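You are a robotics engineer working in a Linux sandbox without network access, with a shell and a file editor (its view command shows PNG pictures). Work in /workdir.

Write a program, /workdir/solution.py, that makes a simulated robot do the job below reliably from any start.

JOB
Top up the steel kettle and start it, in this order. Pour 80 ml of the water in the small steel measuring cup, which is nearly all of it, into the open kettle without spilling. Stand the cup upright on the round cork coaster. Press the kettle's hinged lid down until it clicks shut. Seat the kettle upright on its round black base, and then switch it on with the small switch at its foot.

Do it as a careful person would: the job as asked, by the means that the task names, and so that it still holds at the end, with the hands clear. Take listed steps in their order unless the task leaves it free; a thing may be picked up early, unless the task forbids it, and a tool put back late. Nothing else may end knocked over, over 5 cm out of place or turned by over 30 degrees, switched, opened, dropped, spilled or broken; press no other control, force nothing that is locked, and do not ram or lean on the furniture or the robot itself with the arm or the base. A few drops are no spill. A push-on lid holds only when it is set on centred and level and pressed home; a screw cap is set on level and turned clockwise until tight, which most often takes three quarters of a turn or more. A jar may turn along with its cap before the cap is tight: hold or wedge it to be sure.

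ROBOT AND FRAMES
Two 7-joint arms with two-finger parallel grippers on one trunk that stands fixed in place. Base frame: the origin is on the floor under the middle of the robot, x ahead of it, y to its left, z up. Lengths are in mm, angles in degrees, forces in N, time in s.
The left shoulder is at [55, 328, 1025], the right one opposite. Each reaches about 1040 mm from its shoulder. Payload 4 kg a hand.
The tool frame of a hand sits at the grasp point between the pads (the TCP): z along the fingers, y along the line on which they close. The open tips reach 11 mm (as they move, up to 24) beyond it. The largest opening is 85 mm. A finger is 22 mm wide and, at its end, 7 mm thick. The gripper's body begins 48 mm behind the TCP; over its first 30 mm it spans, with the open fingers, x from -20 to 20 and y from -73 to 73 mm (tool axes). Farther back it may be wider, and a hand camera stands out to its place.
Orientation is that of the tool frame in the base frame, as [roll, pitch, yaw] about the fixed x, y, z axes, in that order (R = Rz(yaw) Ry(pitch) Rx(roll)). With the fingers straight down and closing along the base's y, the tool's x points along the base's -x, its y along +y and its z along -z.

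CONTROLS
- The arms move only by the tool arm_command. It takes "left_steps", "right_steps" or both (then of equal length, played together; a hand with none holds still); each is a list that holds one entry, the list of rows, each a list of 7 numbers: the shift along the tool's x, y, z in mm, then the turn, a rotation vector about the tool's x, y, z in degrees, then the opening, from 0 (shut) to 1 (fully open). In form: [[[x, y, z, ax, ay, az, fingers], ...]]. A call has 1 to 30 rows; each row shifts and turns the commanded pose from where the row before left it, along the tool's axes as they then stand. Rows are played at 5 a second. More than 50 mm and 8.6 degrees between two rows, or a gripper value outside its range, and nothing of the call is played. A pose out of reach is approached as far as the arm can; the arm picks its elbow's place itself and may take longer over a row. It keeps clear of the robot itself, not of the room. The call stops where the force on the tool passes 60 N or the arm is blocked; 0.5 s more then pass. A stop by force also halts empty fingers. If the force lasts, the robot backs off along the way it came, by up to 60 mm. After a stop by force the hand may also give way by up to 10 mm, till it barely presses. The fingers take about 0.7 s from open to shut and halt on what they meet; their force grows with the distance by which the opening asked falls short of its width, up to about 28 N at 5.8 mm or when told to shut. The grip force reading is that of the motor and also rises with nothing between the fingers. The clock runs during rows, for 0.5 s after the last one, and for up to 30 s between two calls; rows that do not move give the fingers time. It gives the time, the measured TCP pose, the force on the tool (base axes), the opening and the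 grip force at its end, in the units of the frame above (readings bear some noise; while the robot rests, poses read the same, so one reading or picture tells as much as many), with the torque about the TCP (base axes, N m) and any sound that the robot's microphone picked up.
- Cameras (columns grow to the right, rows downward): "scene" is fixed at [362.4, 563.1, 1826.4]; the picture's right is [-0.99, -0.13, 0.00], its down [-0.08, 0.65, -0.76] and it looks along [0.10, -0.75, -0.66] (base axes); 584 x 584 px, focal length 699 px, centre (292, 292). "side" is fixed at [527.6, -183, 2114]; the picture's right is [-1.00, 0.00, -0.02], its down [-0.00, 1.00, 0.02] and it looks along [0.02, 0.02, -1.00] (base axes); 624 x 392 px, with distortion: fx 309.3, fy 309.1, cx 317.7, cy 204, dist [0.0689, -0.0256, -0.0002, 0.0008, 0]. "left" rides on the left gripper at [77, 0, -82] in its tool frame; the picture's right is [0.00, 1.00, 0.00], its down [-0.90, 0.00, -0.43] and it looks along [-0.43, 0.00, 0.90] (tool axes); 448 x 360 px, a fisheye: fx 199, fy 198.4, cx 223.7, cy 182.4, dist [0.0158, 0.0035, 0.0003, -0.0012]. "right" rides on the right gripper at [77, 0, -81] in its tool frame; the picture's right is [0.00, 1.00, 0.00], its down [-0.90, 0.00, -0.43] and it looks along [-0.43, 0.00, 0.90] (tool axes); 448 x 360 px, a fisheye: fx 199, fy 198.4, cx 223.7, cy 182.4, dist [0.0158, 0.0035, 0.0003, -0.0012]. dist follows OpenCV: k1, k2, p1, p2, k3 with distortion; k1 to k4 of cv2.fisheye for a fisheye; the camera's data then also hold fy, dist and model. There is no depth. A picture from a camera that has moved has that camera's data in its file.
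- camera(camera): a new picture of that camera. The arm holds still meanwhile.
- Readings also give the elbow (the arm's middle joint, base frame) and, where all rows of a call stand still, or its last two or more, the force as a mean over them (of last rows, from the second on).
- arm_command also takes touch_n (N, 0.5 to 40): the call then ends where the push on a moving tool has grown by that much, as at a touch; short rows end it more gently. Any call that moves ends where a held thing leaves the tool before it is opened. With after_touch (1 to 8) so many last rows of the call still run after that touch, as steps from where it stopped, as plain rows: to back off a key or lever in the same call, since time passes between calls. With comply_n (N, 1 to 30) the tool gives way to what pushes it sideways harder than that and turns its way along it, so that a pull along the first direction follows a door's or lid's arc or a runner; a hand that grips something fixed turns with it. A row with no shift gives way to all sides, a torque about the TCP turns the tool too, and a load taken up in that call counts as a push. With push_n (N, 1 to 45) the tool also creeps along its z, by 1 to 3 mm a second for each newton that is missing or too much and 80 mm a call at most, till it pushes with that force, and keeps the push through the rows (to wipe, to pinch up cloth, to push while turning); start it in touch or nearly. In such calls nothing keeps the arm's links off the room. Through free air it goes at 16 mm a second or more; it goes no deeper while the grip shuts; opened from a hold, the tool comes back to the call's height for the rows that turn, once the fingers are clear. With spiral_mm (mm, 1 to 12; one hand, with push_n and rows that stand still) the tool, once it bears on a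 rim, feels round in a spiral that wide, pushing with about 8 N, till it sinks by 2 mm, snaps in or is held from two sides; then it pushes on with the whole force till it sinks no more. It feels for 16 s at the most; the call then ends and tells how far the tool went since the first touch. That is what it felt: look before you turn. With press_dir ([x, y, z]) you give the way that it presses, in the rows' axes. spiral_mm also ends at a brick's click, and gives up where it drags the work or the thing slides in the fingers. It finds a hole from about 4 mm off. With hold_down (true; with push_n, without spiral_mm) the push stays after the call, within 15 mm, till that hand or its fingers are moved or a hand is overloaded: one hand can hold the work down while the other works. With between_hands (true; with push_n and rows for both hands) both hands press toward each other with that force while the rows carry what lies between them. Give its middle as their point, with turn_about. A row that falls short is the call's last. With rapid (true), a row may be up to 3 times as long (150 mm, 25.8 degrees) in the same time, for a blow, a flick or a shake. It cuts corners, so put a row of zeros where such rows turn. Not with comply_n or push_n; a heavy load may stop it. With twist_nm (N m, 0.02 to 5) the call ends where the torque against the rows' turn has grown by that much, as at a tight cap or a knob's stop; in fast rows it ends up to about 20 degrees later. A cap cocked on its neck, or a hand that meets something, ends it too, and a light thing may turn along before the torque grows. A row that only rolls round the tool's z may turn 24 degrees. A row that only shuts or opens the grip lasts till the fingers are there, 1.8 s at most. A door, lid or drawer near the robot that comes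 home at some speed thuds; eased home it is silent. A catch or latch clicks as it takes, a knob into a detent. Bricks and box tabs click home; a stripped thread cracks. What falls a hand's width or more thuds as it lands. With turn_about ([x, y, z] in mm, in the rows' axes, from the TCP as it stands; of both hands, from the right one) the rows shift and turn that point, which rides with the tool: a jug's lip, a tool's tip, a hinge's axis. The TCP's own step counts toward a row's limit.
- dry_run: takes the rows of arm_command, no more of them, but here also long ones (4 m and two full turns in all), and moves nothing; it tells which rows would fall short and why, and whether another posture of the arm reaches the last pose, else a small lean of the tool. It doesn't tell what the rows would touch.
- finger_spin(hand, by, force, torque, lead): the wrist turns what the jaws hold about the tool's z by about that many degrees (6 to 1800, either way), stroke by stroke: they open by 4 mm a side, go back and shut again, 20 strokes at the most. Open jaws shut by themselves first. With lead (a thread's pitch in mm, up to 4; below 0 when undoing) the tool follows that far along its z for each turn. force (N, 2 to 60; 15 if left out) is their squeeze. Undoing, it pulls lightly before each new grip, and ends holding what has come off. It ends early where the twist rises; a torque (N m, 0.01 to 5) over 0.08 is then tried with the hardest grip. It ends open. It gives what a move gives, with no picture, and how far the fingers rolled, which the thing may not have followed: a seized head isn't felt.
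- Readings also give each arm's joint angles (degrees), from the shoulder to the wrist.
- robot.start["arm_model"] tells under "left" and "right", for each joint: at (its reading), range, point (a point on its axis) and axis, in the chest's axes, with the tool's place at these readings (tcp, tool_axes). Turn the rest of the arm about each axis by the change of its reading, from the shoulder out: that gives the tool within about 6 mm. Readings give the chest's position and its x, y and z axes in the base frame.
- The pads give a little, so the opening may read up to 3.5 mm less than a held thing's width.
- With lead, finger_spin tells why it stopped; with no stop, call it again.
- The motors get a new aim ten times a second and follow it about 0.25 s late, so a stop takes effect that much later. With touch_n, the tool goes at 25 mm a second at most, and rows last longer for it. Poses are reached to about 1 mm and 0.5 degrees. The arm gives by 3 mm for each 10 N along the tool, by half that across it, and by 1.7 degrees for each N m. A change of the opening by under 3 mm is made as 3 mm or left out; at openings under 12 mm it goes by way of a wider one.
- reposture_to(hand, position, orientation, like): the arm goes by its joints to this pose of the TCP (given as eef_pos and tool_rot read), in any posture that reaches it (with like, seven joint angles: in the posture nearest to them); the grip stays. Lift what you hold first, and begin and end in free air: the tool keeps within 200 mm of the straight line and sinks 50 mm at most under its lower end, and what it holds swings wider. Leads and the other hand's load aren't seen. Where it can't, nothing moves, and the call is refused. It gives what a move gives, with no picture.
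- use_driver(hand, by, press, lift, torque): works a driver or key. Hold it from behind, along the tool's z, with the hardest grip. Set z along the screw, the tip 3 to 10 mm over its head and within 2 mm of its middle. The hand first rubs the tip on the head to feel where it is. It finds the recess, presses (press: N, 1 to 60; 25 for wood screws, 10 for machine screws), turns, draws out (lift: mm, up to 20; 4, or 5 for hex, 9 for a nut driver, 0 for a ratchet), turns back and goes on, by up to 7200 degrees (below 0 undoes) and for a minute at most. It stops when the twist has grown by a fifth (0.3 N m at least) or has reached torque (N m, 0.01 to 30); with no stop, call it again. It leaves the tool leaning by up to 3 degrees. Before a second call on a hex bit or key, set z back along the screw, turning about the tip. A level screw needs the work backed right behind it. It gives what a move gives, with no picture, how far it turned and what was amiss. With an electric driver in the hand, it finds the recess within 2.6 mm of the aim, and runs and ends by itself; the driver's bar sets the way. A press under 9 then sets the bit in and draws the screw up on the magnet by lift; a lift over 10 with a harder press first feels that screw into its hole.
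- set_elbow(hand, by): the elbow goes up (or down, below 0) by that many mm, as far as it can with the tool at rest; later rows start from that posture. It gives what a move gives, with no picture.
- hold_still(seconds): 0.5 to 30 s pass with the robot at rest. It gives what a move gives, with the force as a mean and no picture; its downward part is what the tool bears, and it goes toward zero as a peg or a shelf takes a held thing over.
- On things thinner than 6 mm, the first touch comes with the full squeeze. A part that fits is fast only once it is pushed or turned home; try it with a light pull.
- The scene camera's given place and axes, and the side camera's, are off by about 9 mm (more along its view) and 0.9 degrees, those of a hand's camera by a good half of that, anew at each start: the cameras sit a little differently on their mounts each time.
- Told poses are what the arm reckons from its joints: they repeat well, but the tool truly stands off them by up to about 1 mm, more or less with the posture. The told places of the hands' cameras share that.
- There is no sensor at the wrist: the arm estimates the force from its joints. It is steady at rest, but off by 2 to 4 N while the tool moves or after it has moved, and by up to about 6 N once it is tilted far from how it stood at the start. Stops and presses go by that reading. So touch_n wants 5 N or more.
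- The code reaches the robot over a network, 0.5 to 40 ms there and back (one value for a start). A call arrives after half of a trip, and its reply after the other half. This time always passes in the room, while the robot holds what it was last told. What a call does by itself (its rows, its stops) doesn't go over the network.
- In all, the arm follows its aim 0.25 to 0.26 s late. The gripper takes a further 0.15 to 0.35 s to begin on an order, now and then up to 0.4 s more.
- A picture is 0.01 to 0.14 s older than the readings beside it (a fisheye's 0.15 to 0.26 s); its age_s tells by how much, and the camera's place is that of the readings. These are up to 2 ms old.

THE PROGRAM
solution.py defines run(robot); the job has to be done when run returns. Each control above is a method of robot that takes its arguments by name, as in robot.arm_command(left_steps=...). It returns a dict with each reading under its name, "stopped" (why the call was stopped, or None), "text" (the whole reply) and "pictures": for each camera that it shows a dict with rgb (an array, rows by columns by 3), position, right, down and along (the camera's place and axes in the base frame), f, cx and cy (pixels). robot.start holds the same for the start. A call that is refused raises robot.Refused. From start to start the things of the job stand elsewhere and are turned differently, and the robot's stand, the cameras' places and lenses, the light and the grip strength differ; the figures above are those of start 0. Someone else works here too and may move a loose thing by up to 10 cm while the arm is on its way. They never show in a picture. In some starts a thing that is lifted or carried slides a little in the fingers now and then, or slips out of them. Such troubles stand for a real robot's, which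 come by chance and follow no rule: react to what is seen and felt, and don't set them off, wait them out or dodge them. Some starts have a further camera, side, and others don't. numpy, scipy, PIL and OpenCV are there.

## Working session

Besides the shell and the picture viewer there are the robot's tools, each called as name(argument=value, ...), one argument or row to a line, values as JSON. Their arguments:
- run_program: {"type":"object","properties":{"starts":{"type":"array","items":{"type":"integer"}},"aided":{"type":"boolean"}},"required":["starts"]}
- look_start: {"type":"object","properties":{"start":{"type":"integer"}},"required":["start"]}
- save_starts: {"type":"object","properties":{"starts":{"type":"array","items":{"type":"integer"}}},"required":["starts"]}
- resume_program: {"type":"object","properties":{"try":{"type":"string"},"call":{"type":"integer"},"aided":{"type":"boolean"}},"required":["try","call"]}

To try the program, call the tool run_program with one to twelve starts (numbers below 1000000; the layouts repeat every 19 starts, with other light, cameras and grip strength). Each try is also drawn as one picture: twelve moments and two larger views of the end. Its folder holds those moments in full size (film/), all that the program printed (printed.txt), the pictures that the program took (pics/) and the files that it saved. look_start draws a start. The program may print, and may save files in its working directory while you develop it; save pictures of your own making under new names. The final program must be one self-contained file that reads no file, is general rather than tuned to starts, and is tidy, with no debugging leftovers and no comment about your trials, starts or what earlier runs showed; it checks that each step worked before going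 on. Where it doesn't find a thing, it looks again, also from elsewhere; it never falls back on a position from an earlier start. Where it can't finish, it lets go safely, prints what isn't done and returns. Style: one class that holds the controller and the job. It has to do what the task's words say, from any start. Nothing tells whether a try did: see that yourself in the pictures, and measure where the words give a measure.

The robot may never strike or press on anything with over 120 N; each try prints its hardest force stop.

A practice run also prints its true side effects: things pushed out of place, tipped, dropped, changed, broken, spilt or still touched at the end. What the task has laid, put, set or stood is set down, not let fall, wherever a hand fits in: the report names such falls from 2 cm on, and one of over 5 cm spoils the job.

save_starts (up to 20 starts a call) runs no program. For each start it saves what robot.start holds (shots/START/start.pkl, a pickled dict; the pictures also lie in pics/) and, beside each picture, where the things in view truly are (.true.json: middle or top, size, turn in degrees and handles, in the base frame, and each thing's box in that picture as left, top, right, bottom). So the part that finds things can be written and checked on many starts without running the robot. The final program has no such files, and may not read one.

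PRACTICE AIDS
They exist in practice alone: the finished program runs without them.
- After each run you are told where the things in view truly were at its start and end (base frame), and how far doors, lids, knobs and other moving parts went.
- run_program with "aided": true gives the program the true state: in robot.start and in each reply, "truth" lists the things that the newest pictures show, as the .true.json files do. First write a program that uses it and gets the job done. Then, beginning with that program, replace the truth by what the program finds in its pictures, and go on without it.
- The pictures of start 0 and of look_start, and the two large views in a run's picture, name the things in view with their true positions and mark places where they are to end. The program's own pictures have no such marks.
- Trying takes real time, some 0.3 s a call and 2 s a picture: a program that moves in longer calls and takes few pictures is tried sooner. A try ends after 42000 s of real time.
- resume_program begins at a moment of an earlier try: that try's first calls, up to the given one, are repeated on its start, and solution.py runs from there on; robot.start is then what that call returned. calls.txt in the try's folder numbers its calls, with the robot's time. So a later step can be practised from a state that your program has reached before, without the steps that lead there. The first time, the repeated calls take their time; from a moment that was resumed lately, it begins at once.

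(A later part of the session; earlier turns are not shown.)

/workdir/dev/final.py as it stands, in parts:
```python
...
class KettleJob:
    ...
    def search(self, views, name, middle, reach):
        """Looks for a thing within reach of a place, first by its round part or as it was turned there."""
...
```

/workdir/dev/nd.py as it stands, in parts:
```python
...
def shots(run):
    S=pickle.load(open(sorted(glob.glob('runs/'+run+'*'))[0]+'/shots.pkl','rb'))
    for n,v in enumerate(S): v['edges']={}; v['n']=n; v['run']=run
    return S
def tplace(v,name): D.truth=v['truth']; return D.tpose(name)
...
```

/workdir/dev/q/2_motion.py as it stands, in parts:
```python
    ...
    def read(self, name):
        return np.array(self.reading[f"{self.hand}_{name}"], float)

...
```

run_program(
  starts=[80,78,91,92,93,94],
  aided=true,
)

```text
start 80: the program ran to its end; ended at 304 s after 126 calls; force stops 0; side effects: none; picture: runs/045_start80/film.png
truly, at the start (base frame, mm): measuring cup middle [402.0, -99.0, 940.0], turned -82.0 degrees; kettle middle [511.0, -306.0, 1012.0], turned 174.0 degrees; cork coaster middle [433.0, 63.0, 916.0], turned -103.0 degrees; kettle lid middle [489.0, -305.0, 1170.0], turned to 81.9 degrees (shut 0.0, open 82.0); kettle base top [791.0, -366.0, 931.0], turned 180.0 degrees; kettle switch middle [498.0, -208.0, 936.0], turned to -0.0 degrees (shut 0.0, open 14.0); knotted salt sachet middle [475.0, 485.0, 955.0], turned 180.0 degrees; broccoli floret middle [682.0, 187.0, 1052.0], turned -104.0 degrees; blender base dial middle [667.0, -182.0, 984.0], turned to 0.0 degrees (shut 0.0, open 140.0); broccoli floret middle [702.0, 208.0, 1008.0], turned -107.0 degrees; broccoli floret middle [683.0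, 151.0, 1013.0], turned -31.0 degrees; broccoli floret middle [741.0, 216.0, 1027.0], turned 177.0 degrees; broccoli floret middle [725.0, 164.0, 1038.0], turned 90.0 degrees; broccoli floret middle [712.0, 116.0, 1032.0], turned -129.0 degrees; crumpled freezer bag middle [570.0, 640.0, 931.0], turned 180.0 degrees; broccoli floret middle [700.0, 107.0, 988.0], turned 165.0 degrees
truly, at the end (base frame, mm): measuring cup middle [402.0, -99.0, 940.0], turned -82.0 degrees; kettle middle [765.0, -389.0, 1028.0], turned -144.0 degrees; cork coaster middle [433.0, 63.0, 916.0], turned -103.0 degrees; kettle lid middle [788.0, -373.0, 1129.0], turned to -0.0 degrees (shut 0.0, open 82.0); kettle base top [791.0, -366.0, 931.0], turned 180.0 degrees; kettle switch middle [690.0, -325.0, 943.0], turned to 14.0 degrees (shut 0.0, open 14.0); coffee maker brew button middle [410.0, -700.0, 1186.0], slid to -0.0 (shut 0.0, open 3.0); knotted salt sachet middle [475.0, 485.0, 955.0], turned 180.0 degrees; broccoli floret middle [682.0, 187.0, 1052.0], turned -104.0 degrees
truly, parts that move: kettle lid turns from 0 (shut) to 82 (open) degrees: 81.9 at the start, -0 to 81.9 on the way, -0 at the end; kettle switch turns from 0 (shut) to 14 (open) degrees: -0 at the start, -0 to 14 on the way, 14 at the end; blender base dial turns from 0 (shut) to 140 (open) degrees: 0 at the start, 0 to 0 on the way, 0 at the end; coffee maker brew button slides from 0 (shut) to 3 (open) mm: -0 at the start, -0 to -0 on the way, -0 at the end; toaster lever slides from 0 (shut) to 74 (open) mm: -0 at the start, -0 to -0 on the way, -0 at the end; toaster browning dial turns from 0 (shut) to 250 (open) degrees: 100 at the start, 100 to 100 on the way, 100 at the end; toaster cancel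 button slides from 0 (shut) to 2 (open) mm: -0 at the start, -0 to -0 on the way, -0 at the end; coffee maker lid turns from 0 (shut) to 100 (open) degrees: -0 at the start, -0 to -0 on the way, -0 at the end
t 304 fill None pics 23 real 695

start 78: the program ran to its end; ended at 584 s after 252 calls; force stops 0; side effects: none; picture: runs/045_start78/film.png
truly, at the start (base frame, mm): measuring cup middle [513.0, -23.0, 940.0], turned 94.0 degrees; kettle middle [511.0, -257.0, 1012.0], turned -176.0 degrees; cork coaster middle [454.0, 152.0, 916.0], turned -113.0 degrees; kettle lid middle [489.0, -259.0, 1170.0], turned to 81.9 degrees (shut 0.0, open 82.0); kettle base top [791.0, -366.0, 931.0], turned 180.0 degrees; kettle switch middle [481.0, -162.0, 936.0], turned to -0.0 degrees (shut 0.0, open 14.0); knotted salt sachet middle [475.0, 485.0, 955.0], turned 180.0 degrees; broccoli floret middle [682.0, 187.0, 1052.0], turned -104.0 degrees; blender base dial middle [667.0, -182.0, 984.0], turned to 0.0 degrees (shut 0.0, open 140.0); coffee maker brew button middle [410.0, -700.0, 1186.0], slid to -0.0 (shut 0.0, open 3.0); broccoli floret middle [702.0, 208.0, 1008.0], turned -107.0 degrees; broccoli floret middle [683.0, 151.0, 1013.0], turned -31.0 degrees; broccoli floret middle [741.0, 216.0, 1027.0], turned 177.0 degrees; broccoli floret middle [725.0, 164.0, 1038.0], turned 90.0 degrees; broccoli floret middle [712.0, 116.0, 1032.0], turned -129.0 degrees; crumpled freezer bag middle [570.0, 640.0, 931.0], turned 180.0 degrees
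truly, at the end (base frame, mm): measuring cup middle [441.0, 191.0, 945.0], turned 107.0 degrees; kettle middle [766.0, -383.0, 1028.0], turned -143.0 degrees; cork coaster middle [454.0, 152.0, 917.0], turned -113.0 degrees; kettle lid middle [788.0, -367.0, 1129.0], turned to -0.0 degrees (shut 0.0, open 82.0); kettle base top [791.0, -366.0, 931.0], turned -180.0 degrees; kettle switch middle [689.0, -322.0, 943.0], turned to 14.0 degrees (shut 0.0, open 14.0); coffee maker brew button middle [410.0, -700.0, 1186.0], slid to -0.0 (shut 0.0, open 3.0); knotted salt sachet middle [475.0, 485.0, 955.0], turned 180.0 degrees; broccoli floret middle [682.0, 187.0, 1052.0], turned -104.0 degrees
truly, parts that move: kettle lid turns from 0 (shut) to 82 (open) degrees: 81.9 at the start, -0 to 81.9 on the way, -0 at the end; kettle switch turns from 0 (shut) to 14 (open) degrees: -0 at the start, -0 to 14 on the way, 14 at the end; blender base dial turns from 0 (shut) to 140 (open) degrees: 0 at the start, 0 to 0 on the way, 0 at the end; coffee maker brew button slides from 0 (shut) to 3 (open) mm: -0 at the start, -0 to -0 on the way, -0 at the end; toaster lever slides from 0 (shut) to 74 (open) mm: -0 at the start, -0 to -0 on the way, -0 at the end; toaster browning dial turns from 0 (shut) to 250 (open) degrees: 100 at the start, 100 to 100 on the way, 100 at the end; toaster cancel button slides from 0 (shut) to 2 (open) mm: -0 at the start, -0 to -0 on the way, -0 at the end; coffee maker lid turns from 0 (shut) to 100 (open) degrees: -0 at the start, -0 to -0 on the way, -0 at the end
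Could not seat the kettle on its base yet: the base has been moved
STOP seat_kettle/carry_kettle stopped in row 16 (right hand): the held thing left the tool; the commanded pose is now the measured one [ 18.  29.  -6. 116. -79. -83.  -7.] [ 597. -438. 1130.] [  3.   2. -14.]
Could not seat the kettle on its base yet: stopped in row 16 (right hand): the held thing left the tool; the commanded pose is now the measured one
t 584 fill None pics 54 real 1446

start 91: the program ran to its end; ended at 513 s after 225 calls; force stops 0; side effects: none; picture: runs/045_start91/film.png
truly, at the start (base frame, mm): measuring cup middle [418.0, -169.0, 940.0], turned 22.0 degrees; kettle middle [439.0, -350.0, 1012.0], turned -180.0 degrees; cork coaster middle [476.0, 13.0, 916.0], turned -12.0 degrees; kettle lid middle [417.0, -351.0, 1170.0], turned to 81.9 degrees (shut 0.0, open 82.0); kettle base top [741.0, -366.0, 931.0], turned 180.0 degrees; kettle switch middle [415.0, -253.0, 936.0], turned to -0.0 degrees (shut 0.0, open 14.0); blender base dial middle [617.0, -182.0, 984.0], turned to 0.0 degrees (shut 0.0, open 140.0); knotted salt sachet middle [425.0, 485.0, 955.0], turned 180.0 degrees; blender base middle [715.0, -165.0, 996.0], turned -80.0 degrees; broccoli floret middle [632.0, 187.0, 1052.0], turned -104.0 degrees; broccoli floret middle [652.0, 208.0, 1008.0], turned -107.0 degrees; broccoli floret middle [633.0, 151.0, 1013.0], turned -31.0 degrees; broccoli floret middle [691.0, 216.0, 1027.0], turned 177.0 degrees; broccoli floret middle [691.0, 44.0, 1037.0], turned 105.0 degrees; broccoli floret middle [675.0, 164.0, 1038.0], turned 90.0 degrees; kettle base middle [741.0, -366.0, 925.0], turned -150.0 degrees
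truly, at the end (base frame, mm): measuring cup middle [455.0, 51.0, 945.0], turned 121.0 degrees; kettle middle [485.0, -381.0, 1012.0], turned -73.0 degrees; cork coaster middle [476.0, 13.0, 917.0], turned -12.0 degrees; kettle lid middle [477.0, -354.0, 1113.0], turned to -0.0 degrees (shut 0.0, open 82.0); kettle base top [741.0, -366.0, 931.0], turned 180.0 degrees; kettle switch middle [400.0, -433.0, 936.0], turned to 0.0 degrees (shut 0.0, open 14.0); coffee maker brew button middle [360.0, -700.0, 1186.0], slid to -0.0 (shut 0.0, open 3.0); knotted salt sachet middle [425.0, 485.0, 955.0], turned 180.0 degrees; broccoli floret middle [632.0, 187.0, 1052.0], turned -104.0 degrees; broccoli floret middle [652.0, 208.0, 1008.0], turned -107.0 degrees; broccoli floret middle [633.0, 151.0, 1013.0], turned -31.0 degrees; blender base dial middle [617.0, -182.0, 984.0], turned to 0.0 degrees (shut 0.0, open 140.0)
truly, parts that move: kettle lid turns from 0 (shut) to 82 (open) degrees: 81.9 at the start, -0 to 81.9 on the way, -0 at the end; kettle switch turns from 0 (shut) to 14 (open) degrees: -0 at the start, -0 to -0 on the way, 0 at the end; blender base dial turns from 0 (shut) to 140 (open) degrees: 0 at the start, 0 to 0 on the way, 0 at the end; coffee maker brew button slides from 0 (shut) to 3 (open) mm: -0 at the start, -0 to -0 on the way, -0 at the end; breakfast top drawer slides from 0 (shut) to 400 (open) mm: 0 at the start, 0 to 0 on the way, 0 at the end; toaster lever slides from 0 (shut) to 74 (open) mm: -0 at the start, -0 to -0 on the way, -0 at the end; toaster browning dial turns from 0 (shut) to 250 (open) degrees: 100 at the start, 100 to 100 on the way, 100 at the end; toaster cancel button slides from 0 (shut) to 2 (open) mm: -0 at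 the start, -0 to -0 on the way, -0 at the end
right hand out of reach, approached as far as the arm can: row 8 (row 8: joint 6 at its end (1 is at the shoulder); short by 17.0 mm and 2.0 degrees) 
Could not seat the kettle on its base yet: the kettle has been moved
right hand out of reach, approached as far as the arm can: row 3 (row 3: joint 6 at its end (1 is at the shoulder); short by 12.0 mm and 0.0 degrees) let_go
Could not seat the kettle on its base yet: the base has been moved
Could not seat the kettle on its base yet: the base has been moved
plan take_kettle/locate 0.07 None {}
Could not seat the kettle on its base yet: no clear way was found
Not done: seat the kettle on its base; switch the kettle on; take the hand clear
t 513 fill None pics 54 real 1235

start 92: the program ran to its end; ended at 390 s after 174 calls; force stops 0; side effects: none; picture: runs/045_start92/film.png
truly, at the start (base frame, mm): measuring cup middle [415.0, -176.0, 940.0], turned 8.0 degrees; kettle middle [439.0, -350.0, 1012.0], turned -180.0 degrees; cork coaster middle [364.0, 65.0, 916.0], turned -97.0 degrees; kettle lid middle [417.0, -351.0, 1170.0], turned to 81.9 degrees (shut 0.0, open 82.0); kettle base top [741.0, -366.0, 931.0], turned 180.0 degrees; kettle switch middle [415.0, -253.0, 936.0], turned to -0.0 degrees (shut 0.0, open 14.0); blender base dial middle [617.0, -182.0, 984.0], turned to 0.0 degrees (shut 0.0, open 140.0); knotted salt sachet middle [425.0, 485.0, 955.0], turned 180.0 degrees; blender base middle [715.0, -165.0, 996.0], turned -80.0 degrees; broccoli floret middle [632.0, 187.0, 1052.0], turned -104.0 degrees; broccoli floret middle [652.0, 208.0, 1008.0], turned -107.0 degrees; broccoli floret middle [633.0, 151.0, 1013.0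], turned -31.0 degrees; broccoli floret middle [691.0, 216.0, 1027.0], turned 177.0 degrees; broccoli floret middle [691.0, 44.0, 1037.0], turned 105.0 degrees; broccoli floret middle [675.0, 164.0, 1038.0], turned 90.0 degrees; kettle base middle [741.0, -366.0, 925.0], turned -150.0 degrees
truly, at the end (base frame, mm): measuring cup middle [374.0, -117.0, 940.0], turned 99.0 degrees; kettle middle [717.0, -390.0, 1028.0], turned -143.0 degrees; cork coaster middle [364.0, 65.0, 916.0], turned -97.0 degrees; kettle lid middle [739.0, -373.0, 1129.0], turned to -0.0 degrees (shut 0.0, open 82.0); kettle base top [741.0, -366.0, 931.0], turned 180.0 degrees; kettle switch middle [640.0, -328.0, 943.0], turned to 14.0 degrees (shut 0.0, open 14.0); coffee maker brew button middle [360.0, -700.0, 1186.0], slid to -0.0 (shut 0.0, open 3.0); knotted salt sachet middle [425.0, 485.0, 955.0], turned 180.0 degrees; broccoli floret middle [632.0, 187.0, 1052.0], turned -104.0 degrees; broccoli floret middle [652.0, 208.0, 1008.0], turned -107.0 degrees; blender base dial middle [617.0, -182.0, 984.0], turned to 0.0 degrees (shut 0.0, open 140.0); broccoli floret middle [633.0, 151.0, 1013.0], turned -31.0 degrees
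truly, parts that move: kettle lid turns from 0 (shut) to 82 (open) degrees: 81.9 at the start, -0 to 81.9 on the way, -0 at the end; kettle switch turns from 0 (shut) to 14 (open) degrees: -0 at the start, -0 to 14 on the way, 14 at the end; blender base dial turns from 0 (shut) to 140 (open) degrees: 0 at the start, 0 to 0 on the way, 0 at the end; coffee maker brew button slides from 0 (shut) to 3 (open) mm: -0 at the start, -0 to -0 on the way, -0 at the end; breakfast top drawer slides from 0 (shut) to 400 (open) mm: 0 at the start, 0 to 0 on the way, 0 at the end; toaster lever slides from 0 (shut) to 74 (open) mm: -0 at the start, -0 to -0 on the way, -0 at the end; toaster browning dial turns from 0 (shut) to 250 (open) degrees: 100 at the start, 100 to 100 on the way, 100 at the end; toaster cancel button slides from 0 (shut) to 2 (open) mm: -0 at the start, -0 to -0 on the way, -0 at the end
right hand out of reach, approached as far as the arm can: row 7 (row 7: joint 6 at its end (1 is at the shoulder); short by 5.0 mm and 1.0 degrees) 
Could not stand the cup on the coaster yet: the coaster is not where it was
t 390 fill None pics 34 real 822

start 93: the program ran to its end; ended at 487 s after 219 calls; force stops 0; side effects: none; picture: runs/045_start93/film.png
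truly, at the start (base frame, mm): measuring cup middle [420.0, -163.0, 940.0], turned -126.0 degrees; kettle middle [439.0, -350.0, 1012.0], turned -180.0 degrees; cork coaster middle [436.0, 261.0, 916.0], turned -89.0 degrees; kettle lid middle [417.0, -351.0, 1170.0], turned to 81.9 degrees (shut 0.0, open 82.0); kettle base top [741.0, -366.0, 931.0], turned 180.0 degrees; kettle switch middle [415.0, -253.0, 936.0], turned to -0.0 degrees (shut 0.0, open 14.0); blender base dial middle [617.0, -182.0, 984.0], turned to 0.0 degrees (shut 0.0, open 140.0); knotted salt sachet middle [425.0, 485.0, 955.0], turned 180.0 degrees; blender base middle [715.0, -165.0, 996.0], turned -80.0 degrees; broccoli floret middle [632.0, 187.0, 1052.0], turned -104.0 degrees; broccoli floret middle [652.0, 208.0, 1008.0], turned -107.0 degrees; broccoli floret middle [633.0, 151.0, 1013.0], turned -31.0 degrees; broccoli floret middle [691.0, 216.0, 1027.0], turned 177.0 degrees; broccoli floret middle [691.0, 44.0, 1037.0], turned 105.0 degrees; broccoli floret middle [675.0, 164.0, 1038.0], turned 90.0 degrees; kettle base middle [741.0, -366.0, 925.0], turned -150.0 degrees
truly, at the end (base frame, mm): measuring cup middle [411.0, 290.0, 945.0], turned 132.0 degrees; kettle middle [720.0, -388.0, 1028.0], turned -141.0 degrees; cork coaster middle [436.0, 261.0, 917.0], turned -89.0 degrees; kettle lid middle [742.0, -371.0, 1129.0], turned to -0.0 degrees (shut 0.0, open 82.0); kettle base top [741.0, -366.0, 931.0], turned 180.0 degrees; kettle switch middle [642.0, -328.0, 943.0], turned to 14.0 degrees (shut 0.0, open 14.0); coffee maker brew button middle [360.0, -700.0, 1186.0], slid to -0.0 (shut 0.0, open 3.0); knotted salt sachet middle [425.0, 485.0, 955.0], turned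 180.0 degrees; broccoli floret middle [632.0, 187.0, 1052.0], turned -104.0 degrees; broccoli floret middle [652.0, 208.0, 1008.0], turned -107.0 degrees; blender base dial middle [617.0, -182.0, 984.0], turned to 0.0 degrees (shut 0.0, open 140.0); broccoli floret middle [633.0, 151.0, 1013.0], turned -31.0 degrees
truly, parts that move: kettle lid turns from 0 (shut) to 82 (open) degrees: 81.9 at the start, -0 to 81.9 on the way, -0 at the end; kettle switch turns from 0 (shut) to 14 (open) degrees: -0 at the start, -0 to 14 on the way, 14 at the end; blender base dial turns from 0 (shut) to 140 (open) degrees: 0 at the start, 0 to 0 on the way, 0 at the end; coffee maker brew button slides from 0 (shut) to 3 (open) mm: -0 at the start, -0 to -0 on the way, -0 at the end; breakfast top drawer slides from 0 (shut) to 400 (open) mm: 0 at the start, 0 to 0 on the way, 0 at the end; toaster lever slides from 0 (shut) to 74 (open) mm: -0 at the start, -0 to -0 on the way, -0 at the end; toaster browning dial turns from 0 (shut) to 250 (open) degrees: 100 at the start, 100 to 100 on the way, 100 at the end; toaster cancel button slides from 0 (shut) to 2 (open) mm: -0 at the start, -0 to -0 on the way, -0 at the end
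right hand out of reach, approached as far as the arm can: row 7 (row 7: joint 6 at its end (1 is at the shoulder); short by 8.0 mm and 0.0 degrees) 
Could not seat the kettle on its base yet: the base has been moved
REFUSED take_kettle/travel [ -9. -20.  24. 109.  23.   0. -31.] [-41. -15.   7. 122.  45. -45. -58.] [ 466. -572. 1426.]
REFUSED take_kettle/travel [  0. -11.   3.  98. -16.  25.   0.] [  1. -28.   3. 118. -32.  -9.  -1.] [ 485. -377. 1427.]
t 487 fill None pics 45 real 1193

start 94: the program ran to its end; ended at 466 s after 202 calls; force stops 0; side effects: none; picture: runs/045_start94/film.png
truly, at the start (base frame, mm): measuring cup middle [509.0, -157.0, 940.0], turned -113.0 degrees; kettle middle [498.0, -386.0, 1012.0], turned -179.0 degrees; cork coaster middle [571.0, 116.0, 916.0], turned 155.0 degrees; kettle lid middle [476.0, -387.0, 1170.0], turned to 81.9 degrees (shut 0.0, open 82.0); kettle base top [841.0, -366.0, 931.0], turned 180.0 degrees; kettle switch middle [472.0, -290.0, 936.0], turned to -0.0 degrees (shut 0.0, open 14.0); knotted salt sachet middle [525.0, 485.0, 955.0], turned 180.0 degrees; broccoli floret middle [732.0, 187.0, 1052.0], turned -104.0 degrees; blender base dial middle [717.0, -182.0, 984.0], turned to 0.0 degrees (shut 0.0, open 140.0); broccoli floret middle [752.0, 208.0, 1008.0], turned -107.0 degrees; broccoli floret middle [733.0, 151.0, 1013.0], turned -31.0 degrees; crumpled freezer bag middle [620.0, 640.0, 931.0], turned 180.0 degrees; broccoli floret middle [775.0, 164.0, 1038.0], turned 90.0 degrees; broccoli floret middle [791.0, 216.0, 1027.0], turned 177.0 degrees
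truly, at the end (base frame, mm): measuring cup middle [516.0, -79.0, 940.0], turned 99.0 degrees; kettle middle [814.0, -389.0, 1028.0], turned -142.0 degrees; cork coaster middle [571.0, 116.0, 916.0], turned 155.0 degrees; kettle lid middle [837.0, -372.0, 1129.0], turned to -0.0 degrees (shut 0.0, open 82.0); kettle base top [841.0, -366.0, 931.0], turned 180.0 degrees; kettle switch middle [737.0, -328.0, 943.0], turned to 14.0 degrees (shut 0.0, open 14.0); coffee maker brew button middle [460.0, -700.0, 1186.0], slid to -0.0 (shut 0.0, open 3.0); knotted salt sachet middle [525.0, 485.0, 955.0], turned 180.0 degrees
truly, parts that move: kettle lid turns from 0 (shut) to 82 (open) degrees: 81.9 at the start, -0 to 81.9 on the way, -0 at the end; kettle switch turns from 0 (shut) to 14 (open) degrees: -0 at the start, -0 to 14 on the way, 14 at the end; blender base dial turns from 0 (shut) to 140 (open) degrees: 0 at the start, 0 to 0 on the way, 0 at the end; coffee maker brew button slides from 0 (shut) to 3 (open) mm: -0 at the start, -0 to -0 on the way, -0 at the end; breakfast top drawer slides from 0 (shut) to 400 (open) mm: 0 at the start, 0 to 0 on the way, 0 at the end; coffee maker lid turns from 0 (shut) to 100 (open) degrees: -0 at the start, -0 to -0 on the way, -0 at the end; toaster browning dial turns from 0 (shut) to 250 (open) degrees: 100 at the start, 100 to 100 on the way, 100 at the end; toaster lever slides from 0 (shut) to 74 (open) mm: -0 at the start, -0 to -0 on the way, -0 at the end
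Could not stand the cup on the coaster yet: the coaster is not where it was
Could not seat the kettle on its base yet: the base has been moved
t 466 fill None pics 40 real 1069
```

```bash
cd /workdir; for d in runs/045*; do echo "== $d"; grep -E " seat |carry_kettle base|STOP|stray|detour|REFUSED|AGAIN|seated|lamp|seat_kettle/locate kettle|Bench|out of reach" $d/log.txt | cut -c1-230; done
```

```text
== runs/045_start78
 107.8 STOP put_cup stopped in row 6 (left hand): the force on the tool changed by as much as was asked; the commanded pose now li [-67.  40. -60. 125. -43.  37. 124.] [432. 219. 969.] [-1. -2.  1.]
 146.4 STOP shut_lid/press stopped in row 16 (right hand): the force on the tool changed by as much as was asked; the commanded pose now  [ 7. 22. -2. 58.  1. 94. -6.] [ 555. -255. 1165.] [ 0. -1.  0.]
 231.3 search seat_kettle/carry_kettle base #30 left 0.31 [ 744.1 -416.5  914.   210.4]
 240.4 seat [-3.1 -2.4  2.4 -0.8] tilt 5 held z -2.6 w 58.3 [-53.  41. -23. 127.  72. -68. -58.] [ 2. -2. -5.]
 310.8 search seat_kettle/carry_kettle base #36 left 0.27 [ 790.5 -363.2  914.   112.8]
 314.7 STOP seat_kettle/carry_kettle stopped in row 16 (right hand): the held thing left the tool; the commanded pose is now the measured one [ 18.  29.  -6. 116. -79. -83.  -7.] [ 597. -438. 1130.] [  3.   2. -14.]
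 331.8 seat [ 2.7  1.4 -2.6 -4.5] tilt 2 held z -5.6 w 58.8 [-34.  42.   2. 128.  67. -89. -57.] [ 4. -0. -2.]
 457.7 search seat_kettle/carry_kettle base #47 left 0.22 [ 791.2 -363.8  914.   102.8]
 469.1 STOP seat_kettle/carry_kettle stopped in row 23 (right hand): the force on the tool changed by as much as was asked; the commanded pose now  [ 13.  47.  -6. 102. -70. -84. -18.] [ 693. -442. 1054.] [ 1. -0. -6.]
 469.1 seat [-1.5  1.5  5.   0.8] tilt 3 held z 1.0 w 59.5 [ 13.  47.  -6. 102. -70. -84. -18.] [ 1. -0. -6.]
 493.6 search seat_kettle/locate kettle #48 right 0.58 [-0.2 -1.1  0.   0.5]
 493.6 AGAIN
 535.1 STOP seat_kettle/carry_kettle stopped in row 26 (right hand): the force on the tool changed by as much as was asked; the commanded pose now  [ 10.  47. -11. 103. -67. -87. -18.] [ 693. -440. 1052.] [ 2. -1. -6.]
 535.1 seat [-0.4 -0.3  3.1 -0.9] tilt 3 held z -0.9 w 59.5 [ 10.  47. -11. 103. -67. -87. -18.] [ 2. -1. -6.]
 560.4 search seat_kettle/locate kettle #51 right 0.59 [-1.2 -0.9  0.   0.3]
 560.4 seated True
 575.4 STOP switch_on/press stopped in row 17 (right hand): the force on the tool changed by as much as was asked; the commanded pose now  [ -5.  25.  -3. 105. -27.  13. -92.] [ 669. -322.  968.] [ 2. -1.  1.]
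 577.7 lamp True
== runs/045_start80
  89.3 STOP shut_lid/press stopped in row 17 (right hand): the force on the tool changed by as much as was asked; the commanded pose now  [-2. 21. -8. 59.  4. 94. -8.] [ 552. -311. 1165.] [ 1. -2.  4.]
 176.4 search seat_kettle/carry_kettle base #16 left 0.30 [ 790.6 -371.3  914.   102.8]
 188.3 STOP seat_kettle/carry_kettle stopped in row 24 (right hand): the force on the tool changed by as much as was asked; the commanded pose now  [  5.  47. -17. 103. -65. -90. -16.] [ 694. -444. 1055.] [ 3. -4. -2.]
 188.3 seat [-1.5  2.2  5.5  1.3] tilt 3 held z 1.5 w 59.1 [  5.  47. -17. 103. -65. -90. -16.] [ 3. -4. -2.]
 213.8 search seat_kettle/locate kettle #17 right 0.57 [ 0.5 -0.2  0.   0.6]
 213.8 AGAIN
 255.5 STOP seat_kettle/carry_kettle stopped in row 26 (right hand): the force on the tool changed by as much as was asked; the commanded pose now  [ 11.  47.  -8. 102. -70. -86. -18.] [ 691. -445. 1051.] [ 4. -1. -1.]
 255.5 seat [-0.   1.   2.8  0.3] tilt 3 held z -1.2 w 59.6 [ 11.  47.  -8. 102. -70. -86. -18.] [ 4. -1. -1.]
 280.7 search seat_kettle/locate kettle #20 right 0.56 [0.7 0.3 0.  0.3]
 280.7 seated True
 295.9 STOP switch_on/press stopped in row 16 (right hand): the force on the tool changed by as much as was asked; the commanded pose now  [-12.  25.  -8. 106. -40.  12. -68.] [ 670. -327.  968.] [ 2. -1.  5.]
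 298.2 lamp True
== runs/045_start91
  15.1 right hand out of reach, approached as far as the arm can: row 8 (row 8: joint 6 at its end (1 is at the shoulder); short by 17.0 mm and 2.0 degrees) 
 102.4 detour take_cup/travel direct 0.25 [ -23.   37.  -88.   94. -146.  -81.   31.] [-12.   2. -44.  96. -73.  -4.  15.] [  0. -33.   0.  97.   0.  72.   0.] {'left appliances': 17}
 121.5 detour take_cup/travel RANDOM 0.00 [ 40.  29. -17.  71.   2.  71.  27.] [  3.  25. -52. 102. -11.  23.  59.] [-18.  45. -76. 120. -36.  -3.  86.] {}
 152.4 detour locate/travel RANDOM 0.04 [-56.  40. -92. 134. -36.  -6.  81.] [ 14.  10. -33.  86. -12.  40.  11.] [38. 18. -0. 84.  2. 73.  1.] {}
 184.0 STOP shut_lid/press stopped in row 17 (right hand): the force on the tool changed by as much as was asked; the commanded pose now  [ 1. 10.  5. 73. -1. 90.  2.] [ 480. -349. 1165.] [-1. -1.  1.]
 213.5 right hand out of reach, approached as far as the arm can: row 3 (row 3: joint 6 at its end (1 is at the shoulder); short by 12.0 mm and 0.0 degrees) let_go
 297.2 search seat_kettle/carry_kettle base #36 left 0.34 [ 694.8 -436.7  914.   236.6]
 307.1 seat [-9.2 -3.1  1.8  4.7] tilt 3 held z -3.2 w 59.8 [-73.  39. -21. 134.  80. -73. -55.] [-3. -4. -2.]
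 398.9 detour take_kettle/travel RANDOM 0.01 [ 53. -30.  58.  86.  -2.  86.   3.] [  2.   0.  17. 103.  13. -12. -58.] [-75.  18.  -9. 135.  86. -85. -75.] {}
 430.1 search seat_kettle/carry_kettle base #47 left 0.32 [ 685.6 -426.1  914.    86.5]
 437.9 seat [ 0.2 -0.5  1.7 -0.3] tilt 3 held z -2.3 w 59.8 [-66.  41. -13. 137.  74. -81. -49.] [ -2.  -0. -10.]
== runs/045_start92
  13.9 right hand out of reach, approached as far as the arm can: row 7 (row 7: joint 6 at its end (1 is at the shoulder); short by 5.0 mm and 1.0 degrees) 
 175.1 STOP shut_lid/press stopped in row 16 (right hand): the force on the tool changed by as much as was asked; the commanded pose now  [-2. 11.  2. 72. -0. 91.  1.] [ 484. -352. 1166.] [-0. -1.  2.]
 266.4 search seat_kettle/carry_kettle base #27 left 0.25 [ 739.9 -371.8  914.    89.8]
 277.5 STOP seat_kettle/carry_kettle stopped in row 25 (right hand): the force on the tool changed by as much as was asked; the commanded pose now  [  6.  45. -17. 112. -67. -94. -22.] [ 644. -446. 1052.] [-1. -5. -6.]
 277.5 seat [-1.   0.5  2.7 -0.2] tilt 3 held z -0.3 w 60.0 [  6.  45. -17. 112. -67. -94. -22.] [-1. -5. -6.]
 302.9 search seat_kettle/locate kettle #28 right 0.59 [ 1.2 -1.8  0.   0.3]
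 302.9 AGAIN
 307.7 detour take_kettle/travel RANDOM 0.00 [ 2.  5.  6. 77. -1. 59. -2.] [  8.   9. -13. 103. -67. -56.  -2.] [ 13.  30. -17. 110. -77. -91.  -6.] {}
 341.2 STOP seat_kettle/carry_kettle stopped in row 26 (right hand): the force on the tool changed by as much as was asked; the commanded pose now  [  9.  43. -13. 113. -68. -90. -23.] [ 644. -448. 1052.] [-1. -4. -7.]
 341.2 seat [-0.7  0.6  1.4  0.2] tilt 2 held z -0.6 w 61.2 [  9.  43. -13. 113. -68. -90. -23.] [-1. -4. -7.]
 366.3 search seat_kettle/locate kettle #31 right 0.57 [ 0.3 -2.5  0.   0.4]
 366.3 seated True
 381.4 STOP switch_on/press stopped in row 17 (right hand): the force on the tool changed by as much as was asked; the commanded pose now  [ -6.  19.  -5. 114. -20.   8. -87.] [ 622. -330.  969.] [ 3. -2.  2.]
 383.7 lamp True
== runs/045_start93
  13.7 right hand out of reach, approached as far as the arm can: row 7 (row 7: joint 6 at its end (1 is at the shoulder); short by 8.0 mm and 0.0 degrees) 
 103.3 detour take_cup/travel RANDOM 0.48 [  14.   31.  -36.   73. -161.  -84. -144.] [ 36. -33.   7. 110.  17.  74. -26.] [  0. -33.   0.  97.   0.  72.   0.] {'left appliances': 9}
 162.8 detour locate/travel RANDOM 0.03 [-113.   25.  -78.  135.  -54.   46.  126.] [-51.  10. -57. 113. -35.  84.  68.] [ 9.  6. -1. 98.  1. 78.  4.] {}
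 195.3 STOP shut_lid/press stopped in row 15 (right hand): the force on the tool changed by as much as was asked; the commanded pose now  [-0. 11.  4. 73. -1. 91.  2.] [ 482. -352. 1165.] [-0.  2.  1.]
 285.0 search seat_kettle/carry_kettle base #32 left 0.30 [ 691.6 -433.   914.   227. ]
 294.6 seat [-1.7 -1.4  1.6 -0.4] tilt 2 held z -1.4 w 60.5 [-70.  42. -17. 135.  79. -79. -50.] [ -0.   4. -11.]
 307.9 detour locate/travel RANDOM 0.00 [-80.  15. -14. 128.  90. -87. -69.] [ -6. -21.   3. 117.  19. -10.  -6.] [ -1.  18.   1.  69.   9.  75. -14.] {}
 328.8 detour take_kettle/travel RANDOM 0.00 [ 55. -31.  59.  84.  -1.  89.   3.] [-41. -15.   7. 122.  45. -45. -58.] [-73.  19.  -6. 132.  89. -87. -77.] {}
 335.9 REFUSED take_kettle/travel [ -9. -20.  24. 109.  23.   0. -31.] [-41. -15.   7. 122.  45. -45. -58.] [ 466. -572. 1426.]
 335.9 detour take_kettle/travel RANDOM 0.00 [ -9. -20.  24. 109.  23.   0. -31.] [-36. -15.  -1. 123.  33. -31. -55.] [-73.  19.  -6. 132.  89. -87. -77.] {}
 361.6 search seat_kettle/carry_kettle base #38 left 0.20 [ 622.2 -298.1  914.   248.1]
 372.1 STOP seat_kettle/carry_kettle stopped in row 25 (right hand): the force on the tool changed by as much as was asked; the commanded pose now  [  2.  45. -23. 114. -64. -95. -20.] [ 647. -445. 1053.] [ 2.  0. -7.]
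 372.1 seat [-1.1  2.2  3.2 -0.4] tilt 2 held z 0.2 w 61.2 [  2.  45. -23. 114. -64. -95. -20.] [ 2.  0. -7.]
 397.5 search seat_kettle/locate kettle #39 right 0.54 [ 0.6 -2.2  0.   0.6]
 397.5 AGAIN
 402.3 detour take_kettle/travel RANDOM 0.00 [-1.  5.  2. 77.  1. 58.  0.] [  1. -28.   3. 118. -32.  -9.  -1.] [ 11.  29. -18. 112. -75. -90.  -7.] {}
 405.6 REFUSED take_kettle/travel [  0. -11.   3.  98. -16.  25.   0.] [  1. -28.   3. 118. -32.  -9.  -1.] [ 485. -377. 1427.]
 405.6 detour take_kettle/travel RANDOM 0.00 [  0. -11.   3.  98. -16.  25.   0.] [  4. -25.   6. 114. -38.   5.   6.] [ 11.  29. -18. 112. -75. -90.  -7.] {}
 437.4 seat [-1.2  0.  -6.  -0.4] tilt 3 held z -10.0 w 59.8 [  9.  44. -12. 113. -66. -90. -24.] [ 1. -1. -4.]
 463.0 search seat_kettle/locate kettle #42 right 0.57 [-0.  -3.1  0.  -0.3]
 463.0 seated True
 478.5 STOP switch_on/press stopped in row 17 (right hand): the force on the tool changed by as much as was asked; the commanded pose now  [ -4.  20.  -2. 112. -15.  11. -90.] [ 623. -331.  967.] [-1.  1.  2.]
 480.9 lamp True
== runs/045_start94
 175.4 STOP shut_lid/press stopped in row 14 (right hand): the force on the tool changed by as much as was asked; the commanded pose now  [-0. 20. 11. 60. -5. 95.  9.] [ 541. -385. 1167.] [ 1.  1. -0.]
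 262.1 search seat_kettle/carry_kettle base #27 left 0.27 [ 743.6 -294.4  914.   225.7]
 269.8 seat [-2.1  1.   1.7 -0.8] tilt 2 held z -1.3 w 59.7 [-71.  44. -25. 132.  66. -73. -46.] [  0.  -3. -15.]
 283.7 detour locate/travel RANDOM 0.00 [-83.  16. -23. 128.  80. -76. -67.] [-10.  -8. -14.  87.  14.  37.  -2.] [ 9. 21. -1. 66. 10. 72. 26.] {}
 315.9 stray take_kettle/travel [-64.   2. -28. 116.  57. -18. -56.] [14. -1. 14.  0.  0. -0. -1.]
 338.1 search seat_kettle/carry_kettle base #33 left 0.32 [ 843.2 -372.6  914.   155.5]
 348.4 STOP seat_kettle/carry_kettle stopped in row 25 (right hand): the force on the tool changed by as much as was asked; the commanded pose now  [ -3.  50. -30.  92. -64. -87.  -2.] [ 744. -443. 1052.] [ -0.  -3. -11.]
 348.4 seat [-1.3  2.4  2.5  0.1] tilt 3 held z -1.5 w 59.7 [ -3.  50. -30.  92. -64. -87.  -2.] [ -0.  -3. -11.]
 373.1 search seat_kettle/locate kettle #34 right 0.54 [-0.7  1.   0.   0.4]
 373.1 AGAIN
 415.8 STOP seat_kettle/carry_kettle stopped in row 26 (right hand): the force on the tool changed by as much as was asked; the commanded pose now  [  9.  50.  -9.  92. -69. -82. -10.] [ 743. -446. 1052.] [ -1.  -4. -11.]
 415.8 seat [ 0.6  0.9  2.2 -0.6] tilt 3 held z -1.8 w 59.3 [  9.  50.  -9.  92. -69. -82. -10.] [ -1.  -4. -11.]
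 441.2 search seat_kettle/locate kettle #37 right 0.53 [-1.  -0.7  0.   0.1]
 441.2 seated True
 456.6 STOP switch_on/press stopped in row 17 (right hand): the force on the tool changed by as much as was asked; the commanded pose now  [ -5.  30.  -5.  97.  -5.  14. -96.] [ 716. -328.  967.] [-2. -1.  2.]
 459.1 lamp True
```

```bash
cd /workdir; sed -n '/shut_lid\/press/,$p' runs/045_start91/log.txt | cut -c1-165 | grep -v detour | head -60; grep -h "coaster" runs/045_start9[24]/log.txt | cut -c1-120; echo; grep -h "there .*kettle" runs/045*/log.txt runs/037*/log.txt runs/026*/log.txt | awk '{print $3,$6}' | sort -k1,1 -k2,2n | awk '{a[$1]=a[$1]" "$2} END{for(k in a) print k,a[k]}'; cat > dev/n11.py <<'E'
exec(open('/workdir/dev/nd.py').read())
for d in sorted(glob.glob('runs/045*')+glob.glob('runs/037*'))[int(sys.argv[1])::2]:
    run=os.path.basename(d)
    try: S=shots(run)
    except Exception: continue
    t=[tplace(v,'base') for v in S if tplace(v,'base') is not None][0]
    for v in [v for v in S if v['tag']=='take_kettle/confirm' and norm(v['where']['kettle'][:2]-t[:2])>130][:2]:
        j.where={'base':t}; p,sc=j.search([v],'base',t,(130,130)); print(run[4:],v['n'],'%.2f'%sc,(p[:2,3]-t[:2]).round(),flush=True)
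E
(python dev/n11.py 0 > /tmp/a0 & python dev/n11.py 1 > /tmp/a1; wait); cat /tmp/a0 /tmp/a1
```

```text
 184.0 STOP shut_lid/press stopped in row 17 (right hand): the force on the tool changed by as much as was asked; the commanded pose now  [ 1. 10.  5. 73. -1. 90.  2
 184.0 heard: click shut_lid/press
 186.9 plan shut_lid/locate 0.00 [ -2.  27. 177.] {}
 190.7 search shut_lid/locate kettle #24 right 0.57 [-1.7 -2.1  0.  -0.4]
 190.7 lid [0.05]
 191.9 plan take_kettle/locate 0.01 [ -9.  15. 199.] {}
 196.2 search take_kettle/locate base #26 right 0.45 [ 742.5 -367.1  914.   100.7]
 196.2 search carry_kettle/take_kettle blender #27 right 0.35 [3.5 2.5 0.  0. ]
 196.2 plan take_kettle/locate 0.00 [ -3.  25. 178.] {}
 200.9 search take_kettle/locate kettle #28 right 0.56 [-1.5 -1.1  0.   0.2]
 202.5 plan carry_kettle/take_kettle 0.50 [291.  -1. 218.   0. 139. 125.] {'left appliances': 17}
 204.9 plan take_kettle/turn_kettle 0.04 [-2.  8.] {}
 208.5 there turn_kettle/confirm kettle #29 0.21 fit [0.1 0.3 0.  1.2] used [-1.5 -1.1  0.   0.2]
 208.5 search turn_kettle/confirm kettle #29 right 0.21 [0.  0.3 0.  1.2]
 213.5 right hand out of reach, approached as far as the arm can: row 3 (row 3: joint 6 at its end (1 is at the shoulder); short by 12.0 mm and 0.0 degrees) let_go
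 214.8 plan take_kettle/locate 0.01 [ -4.  14. 186.] {}
 219.3 search take_kettle/locate base #30 right 0.46 [ 743.1 -367.2  914.   101.6]
 219.3 search carry_kettle/take_kettle blender #31 right 0.35 [4.1 3.1 0.  0. ]
 219.3 plan take_kettle/locate 0.00 [ -4.  27. 179.] {}
 224.1 search take_kettle/locate kettle #32 right 0.59 [-1.2 -1.4  0.   0.1]
 225.7 plan carry_kettle/take_kettle 0.52 [292.   0. 212.   0.  74.  99.] {'left appliances': 17}
 228.1 plan take_kettle/turn_kettle 0.04 [-3.  5.] {}
 231.7 there turn_kettle/confirm kettle #33 0.22 fit [-0.9 -0.8  0.   3.2] used [-1.2 -1.3  0.   0.6]
 250.3 plan take_kettle/locate 0.00 [  1.  30. 242.] {}
 259.7 search take_kettle/locate kettle #34 right 0.53 [-0.1 -1.4  0.   0.8]
 261.3 plan carry_kettle/take_kettle 0.56 [303.   3. 216.   0. 104. 116.] {'left appliances': 16}
 281.1 there take_kettle/confirm kettle #35 0.42 fit [-0.8 -1.4  0.  -1.1] used [-0.1 -1.4  0.   0.7]
 297.2 search seat_kettle/carry_kettle base #36 left 0.34 [ 694.8 -436.7  914.   236.6]
 307.1 seat [-9.2 -3.1  1.8  4.7] tilt 3 held z -3.2 w 59.8 [-73.  39. -21. 134.  80. -73. -55.] [-3. -4. -2.]
 365.3 search survey kettle #42 right 0.30 [-0.6 -0.6  0.   0.5]
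 365.3 search survey cup #42 right 0.48 [-1.3  2.6  0.  -1.1]
 365.3 search survey coaster #42 right 0.27 [0.8 0.9 0.  0. ]
 365.3 search survey base #42 right 0.28 [1.6 0.7 0.  0. ]
 365.3 search survey blender #42 right 0.30 [ 4.3 -1.   0.   0. ]
 386.2 plan take_kettle/locate 0.01 [ -6.  14. 195.] {}
 391.3 search take_kettle/locate base #43 right 0.44 [ 743.2 -367.8  914.    32.4]
 391.3 search carry_kettle/take_kettle blender #44 right 0.35 [4.2 2.2 0.  0. ]
 391.3 plan take_kettle/locate 0.00 [ -1.  30. 238.] {}
 397.3 search take_kettle/locate kettle #45 right 0.52 [ 0.8 -1.6  0.   0.7]
 398.9 plan carry_kettle/take_kettle 0.49 [295.  -0. 221.   0.  96. 149.] {'left appliances': 15}
 417.2 there take_kettle/confirm kettle #46 0.40 fit [-1.2 -1.9  0.  -0.8] used [ 0.7 -1.6  0.   0.7]
 430.1 search seat_kettle/carry_kettle base #47 left 0.32 [ 685.6 -426.1  914.    86.5]
 437.9 seat [ 0.2 -0.5  1.7 -0.3] tilt 3 held z -2.3 w 59.8 [-66.  41. -13. 137.  74. -81. -49.] [ -2.  -0. -10.]
 487.5 search survey kettle #53 right 0.23 [354.1  29.3   0.   33. ]
 487.5 search survey cup #53 right 0.44 [-0.3  1.4  0.  -0.6]
 487.5 search survey coaster #53 right 0.23 [1.7 0.5 0.  0. ]
 487.5 search survey base #53 right 0.39 [ 2.9 -2.5  0.   0. ]
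 487.5 search survey blender #53 right 0.29 [ 4.7 -2.1  0.   0. ]
 509.6 plan take_kettle/locate 0.07 None {}
  51.2 search survey coaster #5 right 0.44 [ 1.3 -1.4  0.   0. ]
 138.2 search put_cup/watch coaster #15 left 0.05 [-120.5 -120.9    0.     0. ]
 138.2 search put_cup/watch coaster #16 right 0.16 [-1.1 94.3  0.   0. ]
  50.6 search survey coaster #5 right 0.46 [-1.3  0.3  0.   0. ]
 141.7 search put_cup/watch coaster #15 left 0.04 [  43.1 -132.7    0.     0. ]
 141.7 search put_cup/watch coaster #16 right 0.19 [ 3.4 -1.4  0.   0. ]

switch_on/confirm  0.21 0.25 0.26 0.38 0.40 0.40 0.41 0.43 0.43 0.44
turn_kettle/confirm  0.21 0.22 0.23 0.25 0.26 0.27 0.27 0.30 0.32 0.33 0.33 0.34 0.35
shut_lid/confirm  0.41 0.43 0.44 0.44 0.45 0.45 0.46 0.47 0.48 0.48 0.54
take_kettle/confirm  0.18 0.22 0.31 0.37 0.38 0.39 0.39 0.40 0.40 0.42 0.42 0.44 0.45 0.45 0.46 0.46 0.47 0.50 0.51 0.52 0.53 0.53 0.53 0.53 0.53 0.53 0.54 0.55 0.56 0.56
start57 39 0.41 [1. 4.]
start57 40 0.49 [-0.  2.]
start66 39 0.49 [-4.  0.]
start66 40 0.46 [-3.  0.]
start78 29 0.51 [-3. -2.]
start78 35 0.48 [-1. -3.]
start91 35 0.37 [1. 0.]
start91 46 0.36 [-0.  0.]
start93 31 0.37 [-3. -2.]
start93 37 0.38 [-3. -3.]
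start60 37 0.39 [-2.  2.]
start60 38 0.42 [-3.  0.]
start65 37 0.37 [-3. -0.]
start65 38 0.39 [-0.  2.]
start67 37 0.34 [-2.  0.]
start67 38 0.37 [ 0. -1.]
start80 15 0.42 [1. 2.]
start92 26 0.36 [3. 2.]
start94 26 0.32 [-2.  0.]
start94 32 0.34 [-2. -2.]
```

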